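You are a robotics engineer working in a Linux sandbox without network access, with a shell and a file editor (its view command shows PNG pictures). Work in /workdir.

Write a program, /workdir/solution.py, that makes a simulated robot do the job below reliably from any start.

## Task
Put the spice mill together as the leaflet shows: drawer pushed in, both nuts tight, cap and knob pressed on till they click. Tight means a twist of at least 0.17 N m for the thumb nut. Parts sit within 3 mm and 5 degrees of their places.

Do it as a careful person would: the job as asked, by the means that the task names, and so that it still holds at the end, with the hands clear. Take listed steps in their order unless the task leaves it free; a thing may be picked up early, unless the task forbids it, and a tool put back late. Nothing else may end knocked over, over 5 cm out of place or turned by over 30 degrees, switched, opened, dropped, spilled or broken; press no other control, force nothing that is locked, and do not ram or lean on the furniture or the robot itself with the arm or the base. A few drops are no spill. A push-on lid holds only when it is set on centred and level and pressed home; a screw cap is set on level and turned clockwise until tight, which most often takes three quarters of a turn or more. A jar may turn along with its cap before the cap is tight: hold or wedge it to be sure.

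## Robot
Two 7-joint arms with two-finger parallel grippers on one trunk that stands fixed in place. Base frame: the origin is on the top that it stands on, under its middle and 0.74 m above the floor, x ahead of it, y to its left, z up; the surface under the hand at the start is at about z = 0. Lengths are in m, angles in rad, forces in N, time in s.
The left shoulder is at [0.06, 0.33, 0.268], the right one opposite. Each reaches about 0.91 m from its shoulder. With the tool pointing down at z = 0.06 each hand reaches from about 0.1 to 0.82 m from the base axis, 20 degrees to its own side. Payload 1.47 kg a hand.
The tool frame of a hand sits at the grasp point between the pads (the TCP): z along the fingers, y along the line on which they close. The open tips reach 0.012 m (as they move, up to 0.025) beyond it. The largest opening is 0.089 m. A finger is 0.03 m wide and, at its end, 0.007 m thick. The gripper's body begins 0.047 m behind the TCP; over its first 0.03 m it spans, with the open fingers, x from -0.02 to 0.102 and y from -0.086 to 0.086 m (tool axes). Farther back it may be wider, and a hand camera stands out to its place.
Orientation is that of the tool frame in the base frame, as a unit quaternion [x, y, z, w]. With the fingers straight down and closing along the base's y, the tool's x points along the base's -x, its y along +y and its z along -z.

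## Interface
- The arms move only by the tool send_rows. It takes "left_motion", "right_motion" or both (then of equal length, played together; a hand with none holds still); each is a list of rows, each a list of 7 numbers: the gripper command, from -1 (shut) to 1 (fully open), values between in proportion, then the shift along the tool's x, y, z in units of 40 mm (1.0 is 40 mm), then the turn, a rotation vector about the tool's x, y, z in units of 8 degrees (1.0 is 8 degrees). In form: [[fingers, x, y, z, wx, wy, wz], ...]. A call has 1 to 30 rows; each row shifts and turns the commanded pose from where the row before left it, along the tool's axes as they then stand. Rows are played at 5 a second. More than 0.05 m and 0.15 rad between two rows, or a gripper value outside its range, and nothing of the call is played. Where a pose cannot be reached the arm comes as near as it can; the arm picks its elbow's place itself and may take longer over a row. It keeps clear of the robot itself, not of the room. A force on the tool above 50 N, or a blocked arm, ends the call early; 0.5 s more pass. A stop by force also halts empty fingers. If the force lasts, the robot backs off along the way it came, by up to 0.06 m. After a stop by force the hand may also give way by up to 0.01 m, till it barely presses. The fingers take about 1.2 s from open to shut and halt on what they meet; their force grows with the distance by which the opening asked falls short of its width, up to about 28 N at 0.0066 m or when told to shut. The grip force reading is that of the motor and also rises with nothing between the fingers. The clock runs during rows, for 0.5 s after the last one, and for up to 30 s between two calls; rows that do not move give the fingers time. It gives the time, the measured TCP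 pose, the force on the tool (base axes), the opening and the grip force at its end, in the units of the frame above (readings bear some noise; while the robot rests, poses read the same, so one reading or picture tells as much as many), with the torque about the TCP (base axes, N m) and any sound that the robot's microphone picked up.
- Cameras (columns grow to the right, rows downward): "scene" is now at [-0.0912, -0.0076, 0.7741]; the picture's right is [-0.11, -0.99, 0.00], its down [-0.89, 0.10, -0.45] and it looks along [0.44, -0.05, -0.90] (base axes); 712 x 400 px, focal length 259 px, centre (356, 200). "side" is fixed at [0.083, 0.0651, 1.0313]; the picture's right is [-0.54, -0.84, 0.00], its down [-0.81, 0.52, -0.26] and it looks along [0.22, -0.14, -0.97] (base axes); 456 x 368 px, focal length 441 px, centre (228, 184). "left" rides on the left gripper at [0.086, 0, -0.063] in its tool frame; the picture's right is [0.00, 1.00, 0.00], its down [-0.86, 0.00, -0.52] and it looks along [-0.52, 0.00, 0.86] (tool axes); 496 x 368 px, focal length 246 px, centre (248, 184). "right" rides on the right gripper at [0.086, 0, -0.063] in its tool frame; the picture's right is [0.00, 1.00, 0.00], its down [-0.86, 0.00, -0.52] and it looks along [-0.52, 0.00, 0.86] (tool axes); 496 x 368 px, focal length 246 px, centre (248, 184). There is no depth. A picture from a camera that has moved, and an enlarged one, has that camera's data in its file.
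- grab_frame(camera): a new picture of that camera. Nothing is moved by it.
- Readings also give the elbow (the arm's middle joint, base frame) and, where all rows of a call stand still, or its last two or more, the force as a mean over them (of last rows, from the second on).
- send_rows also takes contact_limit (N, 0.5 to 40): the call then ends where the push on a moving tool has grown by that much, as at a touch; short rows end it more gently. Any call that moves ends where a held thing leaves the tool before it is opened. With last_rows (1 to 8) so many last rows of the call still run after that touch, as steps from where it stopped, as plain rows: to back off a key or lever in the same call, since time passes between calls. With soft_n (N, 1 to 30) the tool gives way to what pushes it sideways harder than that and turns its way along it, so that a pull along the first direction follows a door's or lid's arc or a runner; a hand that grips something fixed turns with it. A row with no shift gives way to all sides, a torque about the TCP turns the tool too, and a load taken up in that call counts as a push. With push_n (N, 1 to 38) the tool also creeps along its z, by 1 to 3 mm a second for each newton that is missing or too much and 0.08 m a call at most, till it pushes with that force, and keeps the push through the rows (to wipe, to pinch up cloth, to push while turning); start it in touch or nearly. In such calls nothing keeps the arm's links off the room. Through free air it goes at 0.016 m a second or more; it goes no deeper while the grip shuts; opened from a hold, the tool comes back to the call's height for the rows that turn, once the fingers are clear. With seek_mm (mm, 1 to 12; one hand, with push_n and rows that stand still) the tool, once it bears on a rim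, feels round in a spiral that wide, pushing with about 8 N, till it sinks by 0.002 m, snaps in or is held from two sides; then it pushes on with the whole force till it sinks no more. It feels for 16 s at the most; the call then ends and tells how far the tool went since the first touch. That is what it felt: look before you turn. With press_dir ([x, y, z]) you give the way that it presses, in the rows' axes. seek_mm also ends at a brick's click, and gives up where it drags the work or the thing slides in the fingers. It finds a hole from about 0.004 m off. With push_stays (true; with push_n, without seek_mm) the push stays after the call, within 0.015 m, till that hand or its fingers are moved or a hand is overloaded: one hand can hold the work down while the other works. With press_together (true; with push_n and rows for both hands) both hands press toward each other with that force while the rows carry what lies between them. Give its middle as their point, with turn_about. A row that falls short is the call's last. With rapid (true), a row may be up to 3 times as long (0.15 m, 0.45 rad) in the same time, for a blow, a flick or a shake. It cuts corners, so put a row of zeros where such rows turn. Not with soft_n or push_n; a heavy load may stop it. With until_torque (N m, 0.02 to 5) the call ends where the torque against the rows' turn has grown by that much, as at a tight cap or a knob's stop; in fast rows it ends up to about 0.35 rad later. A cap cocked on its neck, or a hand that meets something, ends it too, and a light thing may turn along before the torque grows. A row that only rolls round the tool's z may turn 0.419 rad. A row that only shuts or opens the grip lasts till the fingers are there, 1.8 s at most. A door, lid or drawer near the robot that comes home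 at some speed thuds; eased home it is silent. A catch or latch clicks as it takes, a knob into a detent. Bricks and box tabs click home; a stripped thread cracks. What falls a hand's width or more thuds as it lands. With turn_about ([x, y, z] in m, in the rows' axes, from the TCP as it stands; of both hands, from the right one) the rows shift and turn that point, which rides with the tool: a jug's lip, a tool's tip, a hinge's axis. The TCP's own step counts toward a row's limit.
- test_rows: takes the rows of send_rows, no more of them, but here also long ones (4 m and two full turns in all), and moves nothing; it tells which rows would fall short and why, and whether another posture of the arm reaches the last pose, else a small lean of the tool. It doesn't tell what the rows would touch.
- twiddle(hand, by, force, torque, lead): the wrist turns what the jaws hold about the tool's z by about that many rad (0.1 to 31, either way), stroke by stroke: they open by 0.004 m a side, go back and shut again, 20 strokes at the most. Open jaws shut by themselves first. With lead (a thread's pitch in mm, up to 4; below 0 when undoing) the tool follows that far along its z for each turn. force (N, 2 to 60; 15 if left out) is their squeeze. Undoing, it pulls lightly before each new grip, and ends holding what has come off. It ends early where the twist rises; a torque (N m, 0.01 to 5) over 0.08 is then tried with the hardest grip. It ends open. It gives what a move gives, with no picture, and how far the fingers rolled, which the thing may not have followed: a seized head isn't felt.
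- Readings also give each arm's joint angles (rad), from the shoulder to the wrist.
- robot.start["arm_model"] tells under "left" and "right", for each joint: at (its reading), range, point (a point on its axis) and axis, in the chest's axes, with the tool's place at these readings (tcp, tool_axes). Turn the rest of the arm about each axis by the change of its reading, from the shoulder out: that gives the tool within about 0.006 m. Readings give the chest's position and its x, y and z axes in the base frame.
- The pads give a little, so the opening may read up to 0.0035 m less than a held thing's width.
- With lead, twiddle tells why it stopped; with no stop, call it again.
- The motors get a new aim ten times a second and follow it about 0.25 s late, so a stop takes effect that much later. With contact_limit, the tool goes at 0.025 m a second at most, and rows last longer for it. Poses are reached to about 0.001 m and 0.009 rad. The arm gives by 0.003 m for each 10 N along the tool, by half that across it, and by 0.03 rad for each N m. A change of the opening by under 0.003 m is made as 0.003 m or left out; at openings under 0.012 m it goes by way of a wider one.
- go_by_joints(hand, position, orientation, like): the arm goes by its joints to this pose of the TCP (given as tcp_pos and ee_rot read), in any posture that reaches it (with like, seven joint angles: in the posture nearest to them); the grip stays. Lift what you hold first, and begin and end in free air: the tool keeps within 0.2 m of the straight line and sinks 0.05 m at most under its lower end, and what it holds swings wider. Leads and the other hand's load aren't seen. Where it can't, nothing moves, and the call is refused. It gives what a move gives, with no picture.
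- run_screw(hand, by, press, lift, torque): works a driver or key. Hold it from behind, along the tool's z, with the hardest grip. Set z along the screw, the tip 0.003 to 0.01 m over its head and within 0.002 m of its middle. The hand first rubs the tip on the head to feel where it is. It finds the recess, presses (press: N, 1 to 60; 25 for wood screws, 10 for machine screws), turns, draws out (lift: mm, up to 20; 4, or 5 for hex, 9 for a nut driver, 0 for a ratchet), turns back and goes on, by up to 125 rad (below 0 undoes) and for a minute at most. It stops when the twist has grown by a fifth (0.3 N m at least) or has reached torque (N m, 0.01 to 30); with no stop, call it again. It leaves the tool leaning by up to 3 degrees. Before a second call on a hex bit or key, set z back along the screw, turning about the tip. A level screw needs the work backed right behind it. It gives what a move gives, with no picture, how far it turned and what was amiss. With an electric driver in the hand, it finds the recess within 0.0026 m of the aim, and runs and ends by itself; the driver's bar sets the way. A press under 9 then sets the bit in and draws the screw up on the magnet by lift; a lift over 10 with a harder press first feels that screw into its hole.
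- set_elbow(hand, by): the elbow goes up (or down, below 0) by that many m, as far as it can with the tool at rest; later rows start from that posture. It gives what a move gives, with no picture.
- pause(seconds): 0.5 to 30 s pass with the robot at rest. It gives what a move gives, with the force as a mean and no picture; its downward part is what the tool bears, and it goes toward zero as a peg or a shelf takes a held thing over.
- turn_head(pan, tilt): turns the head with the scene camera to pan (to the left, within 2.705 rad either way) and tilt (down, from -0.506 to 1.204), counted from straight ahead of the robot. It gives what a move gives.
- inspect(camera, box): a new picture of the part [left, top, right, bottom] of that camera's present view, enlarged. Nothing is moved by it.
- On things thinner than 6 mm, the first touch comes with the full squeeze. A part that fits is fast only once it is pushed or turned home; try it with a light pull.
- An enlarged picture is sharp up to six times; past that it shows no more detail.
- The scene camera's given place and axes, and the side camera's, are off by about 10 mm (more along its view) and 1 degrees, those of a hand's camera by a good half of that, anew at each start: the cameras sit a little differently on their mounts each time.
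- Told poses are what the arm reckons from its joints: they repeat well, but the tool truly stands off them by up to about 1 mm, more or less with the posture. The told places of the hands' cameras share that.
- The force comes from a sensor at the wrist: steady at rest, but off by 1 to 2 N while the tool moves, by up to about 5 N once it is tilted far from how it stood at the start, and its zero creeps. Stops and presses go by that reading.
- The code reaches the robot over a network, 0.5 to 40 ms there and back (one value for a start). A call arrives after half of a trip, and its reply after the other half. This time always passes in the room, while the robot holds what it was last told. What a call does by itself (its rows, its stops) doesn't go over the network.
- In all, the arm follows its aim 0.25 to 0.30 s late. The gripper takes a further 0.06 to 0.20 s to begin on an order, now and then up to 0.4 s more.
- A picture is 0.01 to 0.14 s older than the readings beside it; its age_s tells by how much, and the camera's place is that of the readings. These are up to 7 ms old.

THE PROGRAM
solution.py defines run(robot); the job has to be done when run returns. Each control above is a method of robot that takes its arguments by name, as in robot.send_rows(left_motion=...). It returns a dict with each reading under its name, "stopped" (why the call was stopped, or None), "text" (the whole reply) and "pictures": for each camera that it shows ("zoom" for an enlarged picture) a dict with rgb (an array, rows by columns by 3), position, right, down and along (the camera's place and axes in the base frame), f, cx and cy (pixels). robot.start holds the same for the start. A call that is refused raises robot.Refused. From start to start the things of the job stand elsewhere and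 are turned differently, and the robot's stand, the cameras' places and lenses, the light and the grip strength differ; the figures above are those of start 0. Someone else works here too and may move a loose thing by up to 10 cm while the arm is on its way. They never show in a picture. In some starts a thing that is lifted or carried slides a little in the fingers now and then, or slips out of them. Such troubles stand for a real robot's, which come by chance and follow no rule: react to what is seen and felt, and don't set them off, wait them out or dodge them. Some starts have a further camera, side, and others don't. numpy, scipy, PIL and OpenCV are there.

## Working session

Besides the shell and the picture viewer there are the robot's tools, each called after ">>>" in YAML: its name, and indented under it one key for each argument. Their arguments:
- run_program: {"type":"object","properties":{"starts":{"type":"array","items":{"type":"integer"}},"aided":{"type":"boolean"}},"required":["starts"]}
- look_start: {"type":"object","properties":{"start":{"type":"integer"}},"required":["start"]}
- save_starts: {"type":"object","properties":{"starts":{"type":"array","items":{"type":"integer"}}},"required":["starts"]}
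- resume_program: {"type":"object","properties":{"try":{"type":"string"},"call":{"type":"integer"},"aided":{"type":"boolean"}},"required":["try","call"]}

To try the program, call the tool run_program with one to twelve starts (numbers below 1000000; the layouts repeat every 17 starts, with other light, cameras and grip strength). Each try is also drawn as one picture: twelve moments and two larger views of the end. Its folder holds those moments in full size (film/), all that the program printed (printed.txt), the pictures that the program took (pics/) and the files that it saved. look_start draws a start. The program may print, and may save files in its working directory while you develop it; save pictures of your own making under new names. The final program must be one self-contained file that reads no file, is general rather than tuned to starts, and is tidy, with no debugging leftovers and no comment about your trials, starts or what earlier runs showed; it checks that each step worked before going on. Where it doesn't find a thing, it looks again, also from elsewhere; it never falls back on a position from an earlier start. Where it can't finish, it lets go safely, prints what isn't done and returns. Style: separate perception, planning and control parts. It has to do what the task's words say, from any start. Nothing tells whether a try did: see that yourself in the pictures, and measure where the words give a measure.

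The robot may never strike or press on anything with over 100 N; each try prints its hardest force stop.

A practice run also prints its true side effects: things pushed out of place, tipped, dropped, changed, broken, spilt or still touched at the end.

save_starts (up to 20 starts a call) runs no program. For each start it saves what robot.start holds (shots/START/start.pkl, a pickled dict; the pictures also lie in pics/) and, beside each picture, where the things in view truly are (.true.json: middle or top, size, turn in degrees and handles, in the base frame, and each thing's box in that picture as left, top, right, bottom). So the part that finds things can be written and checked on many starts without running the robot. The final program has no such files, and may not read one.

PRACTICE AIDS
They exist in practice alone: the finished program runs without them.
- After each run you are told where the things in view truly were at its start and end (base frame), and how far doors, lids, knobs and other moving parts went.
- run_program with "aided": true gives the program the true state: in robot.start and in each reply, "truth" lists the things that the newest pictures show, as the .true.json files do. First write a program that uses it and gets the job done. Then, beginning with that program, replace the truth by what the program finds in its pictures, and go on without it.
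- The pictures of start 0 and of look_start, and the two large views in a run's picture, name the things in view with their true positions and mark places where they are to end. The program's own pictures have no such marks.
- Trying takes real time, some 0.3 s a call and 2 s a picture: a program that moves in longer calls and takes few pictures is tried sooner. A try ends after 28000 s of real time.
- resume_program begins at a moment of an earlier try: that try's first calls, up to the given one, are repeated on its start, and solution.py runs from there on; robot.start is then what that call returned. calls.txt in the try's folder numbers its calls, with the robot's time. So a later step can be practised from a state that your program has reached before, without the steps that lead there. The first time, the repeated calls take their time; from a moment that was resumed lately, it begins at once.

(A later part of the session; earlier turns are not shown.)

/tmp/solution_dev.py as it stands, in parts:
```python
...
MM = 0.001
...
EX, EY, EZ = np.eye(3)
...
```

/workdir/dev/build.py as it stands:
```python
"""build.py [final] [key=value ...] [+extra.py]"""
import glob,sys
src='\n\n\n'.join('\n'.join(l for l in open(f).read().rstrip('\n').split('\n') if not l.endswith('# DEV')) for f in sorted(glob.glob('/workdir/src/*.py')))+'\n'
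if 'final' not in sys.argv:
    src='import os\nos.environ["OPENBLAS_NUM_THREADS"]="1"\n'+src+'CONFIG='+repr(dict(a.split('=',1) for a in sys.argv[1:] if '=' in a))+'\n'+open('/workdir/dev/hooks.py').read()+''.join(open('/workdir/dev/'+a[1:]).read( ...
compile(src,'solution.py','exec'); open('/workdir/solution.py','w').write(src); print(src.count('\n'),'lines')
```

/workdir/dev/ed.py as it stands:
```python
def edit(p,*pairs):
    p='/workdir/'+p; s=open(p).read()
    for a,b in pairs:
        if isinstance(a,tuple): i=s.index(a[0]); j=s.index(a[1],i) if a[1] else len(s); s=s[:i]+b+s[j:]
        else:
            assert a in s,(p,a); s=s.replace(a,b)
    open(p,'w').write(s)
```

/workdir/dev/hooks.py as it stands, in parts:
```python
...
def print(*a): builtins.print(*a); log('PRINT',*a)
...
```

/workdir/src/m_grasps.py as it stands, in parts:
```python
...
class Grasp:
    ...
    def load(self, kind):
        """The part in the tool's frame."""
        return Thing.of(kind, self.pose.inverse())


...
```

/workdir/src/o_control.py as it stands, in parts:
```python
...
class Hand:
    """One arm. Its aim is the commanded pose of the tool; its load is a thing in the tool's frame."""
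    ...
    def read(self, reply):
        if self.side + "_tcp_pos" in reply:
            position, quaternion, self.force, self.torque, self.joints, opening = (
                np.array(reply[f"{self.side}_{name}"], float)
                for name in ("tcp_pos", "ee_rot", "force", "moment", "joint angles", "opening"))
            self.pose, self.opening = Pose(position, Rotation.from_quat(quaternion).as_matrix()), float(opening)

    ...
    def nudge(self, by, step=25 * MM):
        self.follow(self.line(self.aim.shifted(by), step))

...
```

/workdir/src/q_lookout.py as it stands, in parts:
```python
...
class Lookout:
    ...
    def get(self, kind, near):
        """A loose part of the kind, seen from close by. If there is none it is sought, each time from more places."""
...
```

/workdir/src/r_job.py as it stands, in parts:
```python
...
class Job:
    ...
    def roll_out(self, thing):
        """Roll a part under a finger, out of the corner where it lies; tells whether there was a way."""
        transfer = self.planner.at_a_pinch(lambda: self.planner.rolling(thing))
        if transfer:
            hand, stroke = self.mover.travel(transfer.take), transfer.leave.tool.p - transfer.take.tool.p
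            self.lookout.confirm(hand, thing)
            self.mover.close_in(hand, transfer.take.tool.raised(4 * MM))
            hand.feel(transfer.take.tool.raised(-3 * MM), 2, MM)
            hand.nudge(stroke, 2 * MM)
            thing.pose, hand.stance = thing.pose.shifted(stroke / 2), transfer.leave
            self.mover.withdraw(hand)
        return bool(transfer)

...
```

>>> resume_program:
  try: "043_start3"
  call: 764
  aided: true

```text
start 3: the program ran to its end; ended at 1665 s after 312 calls; force stops 0; side effects: none; picture: runs/050_start3/film.png
truly, at the start (base frame, m): spice mill case middle [0.38, 0.02, 0.058], turned -90.0 degrees; mill drawer middle [0.223, -0.314, 0.033], turned -117.0 degrees; cone spindle middle [0.461, 0.231, 0.067], turned -165.0 degrees; burr ring middle [0.386, 0.372, 0.024], turned 17.0 degrees; mill hopper middle [0.193, 0.147, 0.038], turned -180.0 degrees; setting wheel middle [0.46, 0.158, 0.016], turned 151.0 degrees; mill crank middle [0.429, -0.258, 0.025], turned -77.0 degrees; thumb nut middle [0.359, -0.17, 0.023], turned 3.0 degrees; thumb nut middle [0.283, 0.046, 0.023], turned 28.0 degrees; spindle cap middle [0.249, -0.019, 0.02], turned -6.0 degrees; crank knob middle [0.082, 0.244, 0.013], turned 93.0 degrees; spice mill board middle [0.33, 0.02, 0.011], turned -90.0 degrees; spice mill leaflet middle [0.61, 0.021, 0.133], turned -91.0 degrees
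truly, at the end (base frame, m): spice mill case middle [0.38, 0.02, 0.058], turned -90.0 degrees; mill drawer middle [0.357, 0.021, 0.043], turned -90.0 degrees; cone spindle middle [0.38, 0.021, 0.118], turned 180.0 degrees; burr ring middle [0.379, 0.021, 0.087], turned -4.0 degrees; mill hopper middle [0.38, 0.021, 0.116], turned 90.0 degrees; setting wheel middle [0.38, 0.021, 0.146], turned 132.0 degrees; mill crank middle [0.38, -0.02, 0.161], turned -90.0 degrees; thumb nut middle [0.38, 0.094, 0.107], turned 75.0 degrees; thumb nut middle [0.38, -0.054, 0.107], turned -114.0 degrees; spindle cap middle [0.38, 0.021, 0.17], turned -43.0 degrees; crank knob middle [0.379, -0.062, 0.174], turned 55.0 degrees
Trying to put the knob on: the arm fell short.
The spice mill is put together.
```

```bash
cd /workdir && dev/L 050_start3 "" 220
```

```text
[764 1176] STEP put the knob on cpu 0
[778 1191] examine knob 0.78 at [80.6 243.6 14.] E[-1.4 -0.4 1.] tilt 79.1/80 merit 27 2.5s
[778 1191] plan None 6.7s
[778 1191] plan shift w0 take(l t60 az-93 o0 [109.2 241.7 49.5]) leave(l t60 az-93 o0 [108.1 217.7 49.5]) c1.9
[784 1208] shut 0.0 180.0
[786 1209] confirm knob 0.85 at [81.1 243.7 14.1] E[-0.9 -0.3 1.1] tilt 79.1/80 len 166 moved [0.5 0.1 0.1]
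[789 1216] feel (2, 0.001) touch off [0.2 0.1 0.6] dF [-0.1 0.1 0.7]
[790 1219] shut 0.0 180.0
[803 1232] examine knob 0.77 at [80.1 239.9 13.4] E[-0.9 -0.1 0.4] tilt 79.5/79 merit 28 3.6s
[803 1232] plan None 5.4s
[803 1232] plan shift w0 take(l t60 az-94 o0 [108.7 237.3 48.8]) leave(l t60 az-94 o0 [107.1 213.4 48.8]) c1.7
[803 1232] shut 0.0 180.0
[808 1248] shut 0.0 180.0
[808 1248] DRIFT [1.29, -0.3, -0.95, 2.79, 0.13, 1.52, -1.21] wanted [0.4, -0.18, -0.01, 2.78, 0.28, 1.57, -1.41] l t60 az-94 o0 [108.7 237.3 48.8]
[810 1249] confirm knob 0.82 at [80.6 239.9 13.6] E[-0.4 -0.1 0.6] tilt 79.2/79 len 168 moved [0.5 0. 0.2]
[813 1256] feel (2, 0.001) touch off [-0.3 -0. 1.4] dF [0. -0.4 0.5]
[814 1259] shut 0.0 180.0
[826 1270] examine knob 0.78 at [80.6 239. 13.9] E[-0.4 -1. 0.9] tilt 78.7/79 merit 27 3.3s
[826 1270] plan None 6.4s
[826 1270] plan shift w0 take(l t60 az-95 o0 [109.4 236.2 49.4]) leave(l t60 az-95 o0 [107.5 212.2 49.4]) c1.6
[826 1270] shut 0.0 180.0
[830 1286] shut 0.0 180.0
[832 1287] confirm knob 0.79 at [80.9 239.3 14.4] E[-0.1 -0.7 1.4] tilt 78.5/79 len 166 moved [0.2 0.4 0.5]
[835 1294] feel (2, 0.001) touch off [0.4 0.4 0.8] dF [0.1 0.2 0.6]
[836 1297] shut 0.0 180.0
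[848 1308] examine knob 0.82 at [80.4 239.2 13.7] E[-0.6 -0.8 0.7] tilt 79.0/79 merit 27 3.0s
[848 1308] plan None 5.8s
[848 1308] plan shift w0 take(l t60 az-94 o0 [108.9 236.6 49.2]) leave(l t60 az-94 o0 [107.1 212.6 49.2]) c1.6
[848 1308] shut 0.0 180.0
[852 1323] shut 0.0 180.0
[854 1324] confirm knob 0.82 at [80.8 239.5 14.1] E[-0.2 -0.5 1.1] tilt 78.7/79 len 166 moved [0.4 0.2 0.4]
[857 1331] feel (2, 0.001) touch off [-0.2 0.1 0.9] dF [0.2 -0.4 0.6]
[858 1334] shut 0.0 180.0
[870 1345] examine knob 0.76 at [80.6 239. 13.8] E[-0.4 -1. 0.8] tilt 78.5/79 merit 27 2.9s
[870 1345] plan None 6.2s
[870 1345] plan shift w0 take(l t60 az-94 o0 [109.4 236.3 49.4]) leave(l t60 az-94 o0 [107.5 212.4 49.4]) c1.6
[870 1345] shut 0.0 180.0
[874 1360] shut 0.0 180.0
[876 1361] confirm knob 0.79 at [80.9 239.4 14.3] E[-0.1 -0.6 1.3] tilt 78.4/79 len 166 moved [0.3 0.4 0.5]
[879 1368] feel (2, 0.001) touch off [0.3 -0.1 0.7] dF [0.1 -0.3 0.8]
[880 1371] shut 0.0 180.0
[892 1383] examine knob 0.77 at [80.1 234.9 14.2] E[-0.9 -0.1 1.2] tilt 79.9/80 merit 27 2.1s
[892 1383] plan mount w30 take(l t51 az-168 o46 [100.8 227.3 37.]) leave(l t30 az31 o42 [395.5 -53.1 197.8]) c6.6 4.5s
[892 1383] shut 0.0 180.0
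[899 1399] confirm knob 0.86 at [80.6 235.8 14.4] E[-0.4 0.8 1.4] tilt 80.0/80 len 166 moved [0.5 0.9 0.3]
[901 1404] PRINT Trying to put the knob on: the arm fell short.
[947 1444] examine knob 0.82 at [80. 235.3 13.5] E[-1. 0.3 0.5] tilt 79.1/80 merit 28 2.2s
[947 1444] plan None 6.4s
[947 1444] plan shift w0 take(l t60 az-98 o0 [108.3 231. 49.]) leave(l t60 az-98 o0 [105.1 207.2 49.]) c1.6
[952 1459] shut 0.0 180.0
[954 1460] confirm knob 0.86 at [80.4 235.3 13.9] E[-0.6 0.3 0.9] tilt 79.2/80 len 166 moved [0.3 -0. 0.4]
[957 1467] feel (2, 0.001) touch off [-0.6 0.1 0.9] dF [0. 0.1 0.6]
[958 1470] shut 0.0 180.0
[970 1482] examine knob 0.83 at [79.5 230.7 14.] E[-0.5 -0.3 1.] tilt 79.3/79 merit 28 2.0s
[970 1482] plan None 7.5s
[970 1482] plan shift w0 take(l t60 az-100 o0 [107.7 225.1 49.4]) leave(l t60 az-100 o0 [103.5 201.5 49.4]) c1.4
[970 1482] shut 0.0 180.0
[973 1496] shut 0.0 180.0
[975 1497] confirm knob 0.87 at [79.8 230.8 14.3] E[-0.2 -0.2 1.3] tilt 79.1/79 len 167 moved [0.3 0.2 0.4]
[978 1504] feel (2, 0.001) touch off [0.4 0.4 0.7] dF [-0.3 0.4 -0.1]
[979 1507] shut 0.0 180.0
[991 1518] examine knob 0.81 at [78.6 226.6 13.6] E[-0.4 -0.4 0.6] tilt 79.0/79 merit 29 1.6s
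[991 1518] plan None 6.1s
[991 1518] plan shift w0 take(l t60 az-103 o0 [106.3 219.9 49.1]) leave(l t60 az-103 o0 [101.1 196.4 49.1]) c1.4
[991 1518] shut 0.0 180.0
[994 1531] shut 0.0 180.0
[996 1532] confirm knob 0.86 at [79. 226.8 14.1] E[-0. -0.2 1.1] tilt 79.0/79 len 166 moved [0.4 0.2 0.4]
[999 1539] feel (2, 0.001) touch off [-0.3 0.1 1.2] dF [0.3 0.3 0.3]
[1000 1542] shut 0.0 180.0
[1012 1554] examine knob 0.84 at [77.6 222.4 13.8] E[-0.4 -0.6 0.8] tilt 79.5/80 merit 29 1.8s
[1012 1554] plan mount w30 take(l t37 az177 o38 [93.6 212.9 35.6]) leave(l t44 az47 o42 [392.1 -49.2 194.3]) c4.9 1.9s
[1012 1554] shut 0.0 180.0
[1019 1567] confirm knob 0.86 at [77.9 223.4 14.1] E[-0.1 0.4 1.1] tilt 79.6/80 len 163 moved [0.2 1.1 0.3]
[1022 1574] shut 29.6
[1029 1584] load knob 0.85 at [378.8 -62.9 240.] E[-0.2 0.1 -0.] tilt 2.3/2 moved [0.1 0.4 0.] [-0. 0.1 -0.3]
[1031 1586] mill 0.83 moved [0.9 0.1 0.3] E[-0.8 1. -0.4] dyaw 0.5
[1046 1607] mill 0.74 moved [-0.4 -0.3 -0.2] E[-1.1 0.7 -0.4] dyaw 0.2 1.4s
[1046 1607] inspect knob 0.78 case-frame [81.9 -0.5 141.8] E[-0.5 -0.1 -0.1] tilt 2.5/2
[1046 1607] inspect crank 0.78 case-frame [-0.4 -0. 137.9] E[-1. 0.7 -0.] tilt 2.8/2 dyaw -0.1
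[1046 1607] STEP press the knob till it clicks cpu 100
[1046 1607] pinching r t90 az15 o66 [381.1 -70.5 172.9]
[1057 1637] HEARD snap
[1057 1637] shut 46.4
[1070 1655] mill 0.68 moved [-0.5 -0.3 -0.1] E[-1.6 0.4 -0.4] dyaw 0.1 1.1s
[1070 1655] inspect crank 0.75 case-frame [0.2 0.2 137.7] E[-1.1 -0.2 -0.] tilt 2.5/2 dyaw 0.1
[1070 1655] inspect knob 0.75 case-frame [81.4 0.1 140.8] E[-0.6 0.2 -1.1] tilt 2.6/2
[1076 1665] PRINT The spice mill is put together.
[1076 1665] END cpu 104
```

```bash
cd /workdir && cat > /tmp/e.py <<'E'
exec(open('/workdir/dev/ed.py').read())
edit('src/r_job.py',
('''            hand.nudge(stroke, 2 * MM)
''','''            hand.nudge(-1.2 * MM * EZ)
            hand.nudge(stroke, 2 * MM)
'''))
E
python3 /tmp/e.py; python3 dev/build.py resume=/workdir/runs/043_start3/state0764.pkl tries=4 drift=.9 verbose=knob "stop=press the knob till it clicks"
```

```text
2960 lines
```

>>> resume_program:
  try: "043_start3"
  call: 764
  aided: true

```text
start 3: the program ran to its end; ended at 1292 s after 76 calls; force stops 0; side effects: none; picture: runs/051_start3/film.png
truly, at the start (base frame, m): spice mill case middle [0.38, 0.02, 0.058], turned -90.0 degrees; mill drawer middle [0.223, -0.314, 0.033], turned -117.0 degrees; cone spindle middle [0.461, 0.231, 0.067], turned -165.0 degrees; burr ring middle [0.386, 0.372, 0.024], turned 17.0 degrees; mill hopper middle [0.193, 0.147, 0.038], turned -180.0 degrees; setting wheel middle [0.46, 0.158, 0.016], turned 151.0 degrees; mill crank middle [0.429, -0.258, 0.025], turned -77.0 degrees; thumb nut middle [0.359, -0.17, 0.023], turned 3.0 degrees; thumb nut middle [0.283, 0.046, 0.023], turned 28.0 degrees; spindle cap middle [0.249, -0.019, 0.02], turned -6.0 degrees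; crank knob middle [0.082, 0.244, 0.013], turned 93.0 degrees; spice mill board middle [0.33, 0.02, 0.011], turned -90.0 degrees; spice mill leaflet middle [0.61, 0.021, 0.133], turned -91.0 degrees
truly, at the end (base frame, m): spice mill case middle [0.38, 0.02, 0.058], turned -90.0 degrees; mill drawer middle [0.357, 0.021, 0.043], turned -90.0 degrees; cone spindle middle [0.38, 0.021, 0.118], turned 179.0 degrees; burr ring middle [0.379, 0.021, 0.087], turned -4.0 degrees; mill hopper middle [0.38, 0.021, 0.116], turned 90.0 degrees; setting wheel middle [0.38, 0.021, 0.146], turned 132.0 degrees; mill crank middle [0.379, -0.02, 0.161], turned -91.0 degrees; thumb nut middle [0.38, 0.094, 0.107], turned 75.0 degrees; thumb nut middle [0.38, -0.054, 0.107], turned -114.0 degrees; spindle cap middle [0.38, 0.02, 0.17], turned -44.0 degrees; crank knob middle [0.378, -0.063, 0.174], turned 21.0 degrees; spice mill board middle [0.33, 0.02, 0.011], turned -90.0 degrees; spice mill leaflet middle [0.61, 0.021, 0.133], turned -91.0 degrees
```

```bash
cd /workdir && dev/L 051_start3 "" 200 | grep -A3 -E "examine|plan|touch|PRINT" | cut -c1-170 | head -70
```

```text
[779 1192] examine knob 0.78 at [80.6 243.6 13.8] E[-1.4 -0.4 0.8] tilt 79.1/80 merit 27 3.4s
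[779 1192] plan None 11.6s
[779 1192] plan shift w0 take(l t60 az-93 o0 [109.2 241.7 49.3]) leave(l t60 az-93 o0 [108. 217.7 49.3]) c1.9
[780 1208] rows 1 [54.9 182.1 172.1] F [0.8 -0.1 -0.8] M [0.05, 0.12, 0.02] q7 -0.35
[782 1211] rows 7 [55.3 182.4 371.9] F [0.7 0.1 -0.4] M [0.0, 0.11, 0.01] q7 -0.39
[783 1213] rows 10 [108.9 242.1 124.2] F [1.2 -0.2 -0.4] M [0.05, 0.15, -0.05] q7 -1.22
--
[791 1225] feel (2, 0.001) touch off [0.5 -0.5 0.7] dF [-0.2 -0.1 0.3]
[792 1226] rows 1 [109.4 241.1 47.] F [2.2 -0.1 4.] M [0.08, 0.16, -0.09] q7 -1.59
[793 1229] rows 13 [108. 218.3 47.3] F [1.4 -0.6 5.1] M [0.14, 0.24, -0.12] q7 -1.56
[793 1229] shut 0.0 180.0
--
[805 1241] examine knob 0.83 at [79.1 227.7 14.3] E[-0.9 -0.3 0.3] tilt 79.5/79 merit 30 1.6s
[805 1241] plan mount w30 take(l t51 az-169 o38 [102.2 220.4 34.3]) leave(l t30 az31 o42 [392.6 -54.9 199.7]) c5.2 1.1s
[805 1241] shut 0.0 180.0
[807 1247] rows 12 [100.8 201.5 107.] F [1. -0.8 -0.4] M [0.09, 0.14, -0.05] q7 -2.35
[810 1250] rows 1 [100.8 201.5 106.8] F [0.7 -0.7 -0.5] M [0.08, 0.13, -0.06] q7 -2.41
```

```bash
cd /workdir && python3 -c "
import pickle,glob
for f in sorted(glob.glob('runs/043_start3/state*.pkl')): print(f[-8:-4],pickle.load(open(f,'rb'))['name'])" | tail -5; cat > dev/nocap.py <<'E'
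_fe2=Hand.feel
def _feel2(self,target,limit=3.0,*a,**k):
    if limit==16: self.nudge(-3.5*MM*EZ*0); self.aim=self.aim; _S['skipn']=1; return False
    return _fe2(self,target,limit,*a,**k)
Hand.feel=_feel2
_nu=Hand.nudge
def _nudge(self,by,*a,**k):
    if _S.get('skipn') and abs(by[2]-4*MM)<1e-9: _S['skipn']=0; return
    return _nu(self,by,*a,**k)
Hand.nudge=_nudge
E
python3 dev/build.py resume=/workdir/runs/043_start3/state0729.pkl tries=3 drift=.9 "stop=put the knob on" +nocap.py
```

```text
0515 tighten the second nut
0571 put the setting wheel on
0669 put the crank on
0729 put the cap on
0764 put the knob on
2970 lines
```

>>> resume_program:
  try: "043_start3"
  call: 729
  aided: true

```text
start 3: the program ran to its end; ended at 1204 s after 54 calls; force stops 0; side effects: none; picture: runs/052_start3/film.png
truly, at the start (base frame, m): spice mill case middle [0.38, 0.02, 0.058], turned -90.0 degrees; mill drawer middle [0.223, -0.314, 0.033], turned -117.0 degrees; cone spindle middle [0.461, 0.231, 0.067], turned -165.0 degrees; burr ring middle [0.386, 0.372, 0.024], turned 17.0 degrees; mill hopper middle [0.193, 0.147, 0.038], turned -180.0 degrees; setting wheel middle [0.46, 0.158, 0.016], turned 151.0 degrees; mill crank middle [0.429, -0.258, 0.025], turned -77.0 degrees; thumb nut middle [0.359, -0.17, 0.023], turned 3.0 degrees; thumb nut middle [0.283, 0.046, 0.023], turned 28.0 degrees; spindle cap middle [0.249, -0.019, 0.02], turned -6.0 degrees; crank knob middle [0.082, 0.244, 0.013], turned 93.0 degrees; spice mill board middle [0.33, 0.02, 0.011], turned -90.0 degrees; spice mill leaflet middle [0.61, 0.021, 0.133], turned -91.0 degrees
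truly, at the end (base frame, m): spice mill case middle [0.38, 0.02, 0.058], turned -90.0 degrees; mill drawer middle [0.357, 0.021, 0.043], turned -90.0 degrees; cone spindle middle [0.38, 0.021, 0.118], turned 180.0 degrees; burr ring middle [0.379, 0.021, 0.087], turned -4.0 degrees; mill hopper middle [0.38, 0.021, 0.116], turned 90.0 degrees; setting wheel middle [0.38, 0.021, 0.146], turned 132.0 degrees; mill crank middle [0.38, -0.02, 0.161], turned -90.0 degrees; thumb nut middle [0.38, 0.094, 0.107], turned 75.0 degrees; thumb nut middle [0.38, -0.054, 0.107], turned -114.0 degrees; spindle cap middle [0.38, 0.021, 0.17], turned -41.0 degrees; crank knob middle [0.082, 0.244, 0.013], turned 93.0 degrees; spice mill board middle [0.33, 0.02, 0.011], turned -90.0 degrees; spice mill leaflet middle [0.61, 0.021, 0.133], turned -91.0 degrees
```

```bash
cd /workdir && dev/L 052_start3 "" 200
```

```text
[729 1126] STEP put the cap on cpu 1
[739 1139] uneven 0.027 frontal 0.78
[739 1139] uneven 0.018 frontal 0.78
[739 1139] examine cap 0.96 at [412.9 -375.6 8.] E[-1.1 0.4 0.] merit 26 1.8s
[739 1139] plan mount w20 take(r t0 az-10 o36 [412.9 -375.6 27.5]) leave(r t0 az105 o32 [378.8 20.5 189.1]) c1.2 1.0s
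[745 1149] confirm cap 0.96 at [413.6 -375.6 8.] E[-0.4 0.4 -0.] len 87 moved [0.7 -0. -0.]
[748 1156] shut 20.0
[755 1164] load cap 0.86 at [378.4 20.3 225.2] E[-0.6 -0.7 -2.8] tilt 0.3/0 moved [-0.1 -0.7 2.1] [0.2 -0.2 0.]
[757 1165] mill 0.71 moved [-0. 0.2 0.1] E[-1.6 0.9 -0.4] dyaw 0.2
[773 1185] mill 0.66 moved [-0. -0. 0.1] E[-1.7 0.9 -0.4] dyaw 0.3 1.4s
[773 1185] inspect cap 0.83 case-frame [-0.1 0.7 151.] E[-1. -0.1 -0.9]
[773 1185] inspect crank 0.83 case-frame [-0.3 0.2 138.2] E[-1.4 0.6 -0.1] tilt 3.1/3 dyaw -0.1
[773 1185] STEP press the cap till it clicks cpu 8
[773 1185] gripping r t0 az60 o0 [379. 20.9 205.3]
[778 1194] shut 0.0 180.0
[781 1201] HEARD snap
[781 1201] feel (27, 0.0015) free off [0.9 0.9 12.5] dF [-4.6 -4.7 18.3]
[781 1201] shut 0.0 180.0
[783 1204] STEP put the knob on cpu 9
[783 1204] END cpu 9
```

```bash
cd /workdir && cat src/0_head.py src/a_geometry.py
```

```text
"""Put the spice mill together as its leaflet shows."""
import contextlib
import copy
import functools
import itertools
from collections import Counter

import cv2
import numpy as np
from scipy.linalg import block_diag
from scipy.ndimage import gaussian_filter
from scipy.spatial import cKDTree
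from scipy.spatial.transform import Rotation
# ======================================================================================
# Geometry: rotations, poses and meshes
# ======================================================================================
MM = 0.001
DEG = np.pi / 180
EX, EY, EZ = np.eye(3)
CUBE = np.array(list(itertools.product((-1, 1), repeat=3)))


def norm(v):
    return float(np.sqrt(np.dot(v, v)))


def unit(v):
    return np.asarray(v, float) / max(norm(v), 1e-12)


def units(vectors):
    return vectors / np.maximum(np.linalg.norm(vectors, axis=-1, keepdims=True), 1e-12)


def dots(a, b):
    return np.einsum("...i,...i->...", a, b)


def cross(a, b):
    return a[..., [1, 2, 0]] * b[..., [2, 0, 1]] - a[..., [2, 0, 1]] * b[..., [1, 2, 0]]


def wrap(angle, period=2 * np.pi):
    return (angle + period / 2) % period - period / 2


def heading(angle):
    return np.array([np.cos(angle), np.sin(angle), 0.0])


def azimuth(v):
    return float(np.arctan2(v[1], v[0]))


def turn(vector):
    """Rotation matrix of a rotation vector."""
    return cv2.Rodrigues(np.asarray(vector, float))[0]


def turn_vector(matrix):
    return Rotation.from_matrix(matrix).as_rotvec()


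def orthonormal(matrix):
    u, _, v = np.linalg.svd(matrix)
    return u @ v


def turn_between(a, b):
    """The least rotation that takes the direction a to the direction b."""
    a, b = unit(a), unit(b)
    axis = np.cross(a, b)
    if norm(axis) < 1e-9:
        return np.eye(3) if a @ b > 0 else turn(np.pi * unit(np.cross(a, [0.3, 0.8, 0.5])))
    return turn(unit(axis) * np.arctan2(norm(axis), a @ b))


class Pose:
    """A frame: its origin p and its axes, the columns of R."""

    def __init__(self, p=(0, 0, 0), R=None):
        self.p = np.array(p, float)
        self.R = np.eye(3) if R is None else np.array(R, float)

    def __mul__(self, other):
        return Pose(self.p + self.R @ other.p, self.R @ other.R)

    def __call__(self, points):
        return np.asarray(points, float) @ self.R.T + self.p

    def inverse(self):
        return Pose(-self.p @ self.R, self.R.T)

    def local(self, points):
        return (np.asarray(points, float) - self.p) @ self.R

    def shifted(self, by):
        return Pose(self.p + by, self.R)

    def raised(self, by):
        return Pose(self.p + by * EZ, self.R)

    def turned(self, vector, about=None):
        """Turned by a rotation vector in base axes, about its origin or a given point."""
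        R = turn(vector)
        about = self.p if about is None else np.asarray(about, float)
        return Pose(about + R @ (self.p - about), R @ self.R)

    def stepped(self, step):
        return Pose(self.p + step[:3], turn(step[3:6]) @ self.R)

    def step_to(self, other):
        return np.r_[other.p - self.p, turn_vector(other.R @ self.R.T)]

    def toward(self, other, share):
        return self.stepped(self.step_to(other) * share)

    @property
    def yaw(self):
        return azimuth(self.R[:, 0])

    @property
    def tilt(self):
        return float(np.arccos(np.clip(self.R[2, 2], -1, 1)))


def level(p, yaw=0.0):
    return Pose(p, turn(yaw * EZ))


def lathe(profile, material, at=(0, 0, 0), axis=EZ, sides=32):
    """A solid of revolution; the (r, z) profile, in mm, runs counter-clockwise."""
    angles = np.arange(sides) * 2 * np.pi / sides
    points, rings, faces, materials = [], [], [], []
    for r, z in profile:
        count = sides if r > 0 else 1
        rings.append(len(points) + np.arange(sides) % count)
        points += [(r * np.cos(a), r * np.sin(a), z) for a in angles[:count]]
    for k in range(len(profile)):
        low, high = rings[k], rings[(k + 1) % len(profile)]
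        for i in range(sides):
            j = (i + 1) % sides
            for face in ((low[i], low[j], high[j]), (low[i], high[j], high[i])):
                if len(set(face)) == 3:
                    faces.append(face)
                    materials.append(material)
    return (np.array(points) @ turn_between(EZ, axis).T + at) * MM, faces, materials


def prism(outline, low, high, material):
    """An upright prism over a convex counter-clockwise outline, in mm."""
    n = len(outline)
    points = [(x, y, z) for z in (low, high) for x, y in outline]
    faces = [(0, i + 1, i) for i in range(1, n - 1)] + [(n, n + i, n + i + 1) for i in range(1, n - 1)]
    for i in range(n):
        j = (i + 1) % n
        faces += [(i, j, n + j), (i, n + j, n + i)]
    return np.array(points, float) * MM, faces, [material] * len(faces)


def rounded(xs, ys, radius):
    """The outline of a rectangle with round corners."""
    (x0, x1), (y0, y1) = (np.sort(ends) + [radius, -radius] for ends in (xs, ys))
    return [corner + radius * heading((k + step / 3) * np.pi / 2)[:2]
            for k, corner in enumerate([(x1, y1), (x0, y1), (x0, y0), (x1, y0)]) for step in range(4)]


def squared(solid, radius, half_x, half_y):
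    """A lathed solid with its circles of the given radius drawn out to rectangles, in mm."""
    points, faces, materials = solid
    ring = np.isclose(np.hypot(points[:, 0], points[:, 1]), radius * MM)
    points[ring, :2] *= np.array([half_x, half_y]) * MM / np.abs(points[ring, :2]).max(1, keepdims=True)
    return points, faces, materials


def block(xs, ys, zs, material):
    (x0, x1), (y0, y1) = sorted(xs), sorted(ys)
    return prism([(x0, y0), (x1, y0), (x1, y1), (x0, y1)], *zs, material)


def cylinder(radius, low, high, material, at=(0, 0, 0), bore=0.0, axis=EZ, sides=32):
    return lathe([(bore, low), (radius, low), (radius, high), (bore, high)], material, at, axis, sides)


class Mesh:
    """Solids joined to one body, with the edges and the surface points that pictures show of it."""

    def __init__(self, *solids):
        starts = np.cumsum([0] + [len(s[0]) for s in solids])
        self.points = np.vstack([s[0] for s in solids])
        self.faces = np.vstack([np.array(s[1]) + k for s, k in zip(solids, starts)])
        self.materials = np.concatenate([s[2] for s in solids])
        corners = self.points[self.faces]
        normals = cross(corners[:, 1] - corners[:, 0], corners[:, 2] - corners[:, 0])
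        self.areas = np.linalg.norm(normals, axis=1) / 2
        self.normals = normals / np.maximum(2 * self.areas, 1e-15)[:, None]
        self.offsets = dots(self.normals, corners[:, 0])
        ends = np.sort(np.stack([self.faces, np.roll(self.faces, -1, 1)], -1).reshape(-1, 2), 1)
        order = np.lexsort(ends.T)
        self.edges, self.beside = ends[order[::2]], order.reshape(-1, 2) // 3
        self.creases = dots(*self.normals[self.beside.T]) < np.cos(33 * DEG)
        self.middle = (self.points.min(0) + self.points.max(0)) / 2
        self.corners = self.middle + CUBE * (self.points.max(0) - self.middle)
        self.radius = float(np.linalg.norm(self.points - self.middle, axis=1).max())
        self.samples = int(np.clip(40 * len(solids), 220, 1400))

    def cloud(self):
        """Points on the creases and the surface, close enough together to stand for the body."""
        spacing = max(4 * MM, self.radius / 20)
        creases = [np.linspace(a, b, int(norm(b - a) / spacing) + 2) for a, b in self.points[self.edges[self.creases]]]
        points = np.vstack([self.points, *creases, self.surface(int(self.areas.sum() / spacing ** 2) + 1)[0]])
        return points[np.sort(np.unique(np.rint(points / spacing * 3), axis=0, return_index=True)[1])]

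    def facing(self, eye):
        return self.normals @ eye > self.offsets

    def cast(self, eye, rays):
        """How far each unit ray from the eye runs till it meets this body, and the material there."""
        lengths, materials = np.full(len(rays), np.inf), np.full(len(rays), -1)
        ahead = self.middle - eye
        near = np.flatnonzero(ahead @ ahead - np.maximum(rays @ ahead, 0) ** 2 < self.radius ** 2
                              if norm(ahead) > self.radius else np.ones(len(rays)))
        front = np.flatnonzero(self.facing(eye)) if len(near) else []
        if len(front) == 0:
            return lengths, materials
        a, b, c = (self.points[self.faces[front]] - eye).transpose(1, 0, 2)
        walls = [cross(*pair).T.astype(np.float32) for pair in ((a, b), (b, c), (c, a))]
        for start in range(0, len(near), 1000):
            some = near[start:start + 1000]
            chosen = rays[some].astype(np.float32)
            ray, face = np.nonzero((chosen @ walls[0] <= 0) & (chosen @ walls[1] <= 0) & (chosen @ walls[2] <= 0))
            normals = self.normals[front[face]]
            run = dots(normals, a[face]) / np.minimum(dots(normals, rays[some[ray]]), -1e-9)
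            order = np.argsort(-run)
            lengths[some[ray[order]]] = run[order]
            materials[some[ray[order]]] = self.materials[front[face[order]]]
        return lengths, materials

    def shows(self, eye, points):
        """Which of the points this body leaves in sight of the eye."""
        lengths = np.linalg.norm(points - eye, axis=1)
        return self.cast(eye, (points - eye) / lengths[:, None])[0] > lengths - 0.4 * MM

    def outline(self, eye, count):
        """Points spread over the edges seen from the eye, their tangents and the length each stands for."""
        front = self.facing(eye)[self.beside]
        rim = front[:, 0] != front[:, 1]
        chosen = np.flatnonzero(rim | (self.creases & front[:, 0]))
        a, b = self.points[self.edges[chosen].T]
        ray = (a + b) / 2 - eye
        seen = np.linalg.norm(cross(b - a, ray), axis=1) / np.linalg.norm(ray, axis=1)
        total = np.cumsum(seen)
        marks = (np.arange(count) + 0.5) * total[-1] / count
        k = np.searchsorted(total, marks)
        share = 1 - (total[k] - marks) / seen[k]
        points = a[k] + (b - a)[k] * share[:, None]
        shown = self.shows(eye, points)
        self.last = (chosen[k][shown], share[shown])  # DEV
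        weights = np.where(rim[chosen[k]], 1.0, 0.5) * total[-1] / count
        return points[shown], (b - a)[k][shown], weights[shown]

    def surface(self, count, areas=None):
        """Points spread evenly over the surface, and the faces that they lie on."""
        total = np.cumsum(self.areas if areas is None else areas)
        face = np.searchsorted(total, (np.arange(count) + 0.5) * total[-1] / count)
        s, t = (np.arange(count)[:, None] * [0.7548777, 0.5698403] % 1).T
        s, t = np.where(s + t > 1, 1 - s, s), np.where(s + t > 1, 1 - t, t)
        a, b, c = self.points[self.faces[face]].transpose(1, 0, 2)
        return a + (b - a) * s[:, None] + (c - a) * t[:, None], face

    def patches(self, eye, count):
        """Points spread over the surface seen from the eye, their materials and the area each stands for."""
        areas = self.areas * np.maximum(self.normals @ unit(eye - self.middle), 0)
        points, faces = self.surface(count, areas)
        shown = self.shows(eye, points)
        return points[shown], self.materials[faces[shown]], np.full(shown.sum(), areas.sum() / count)
```

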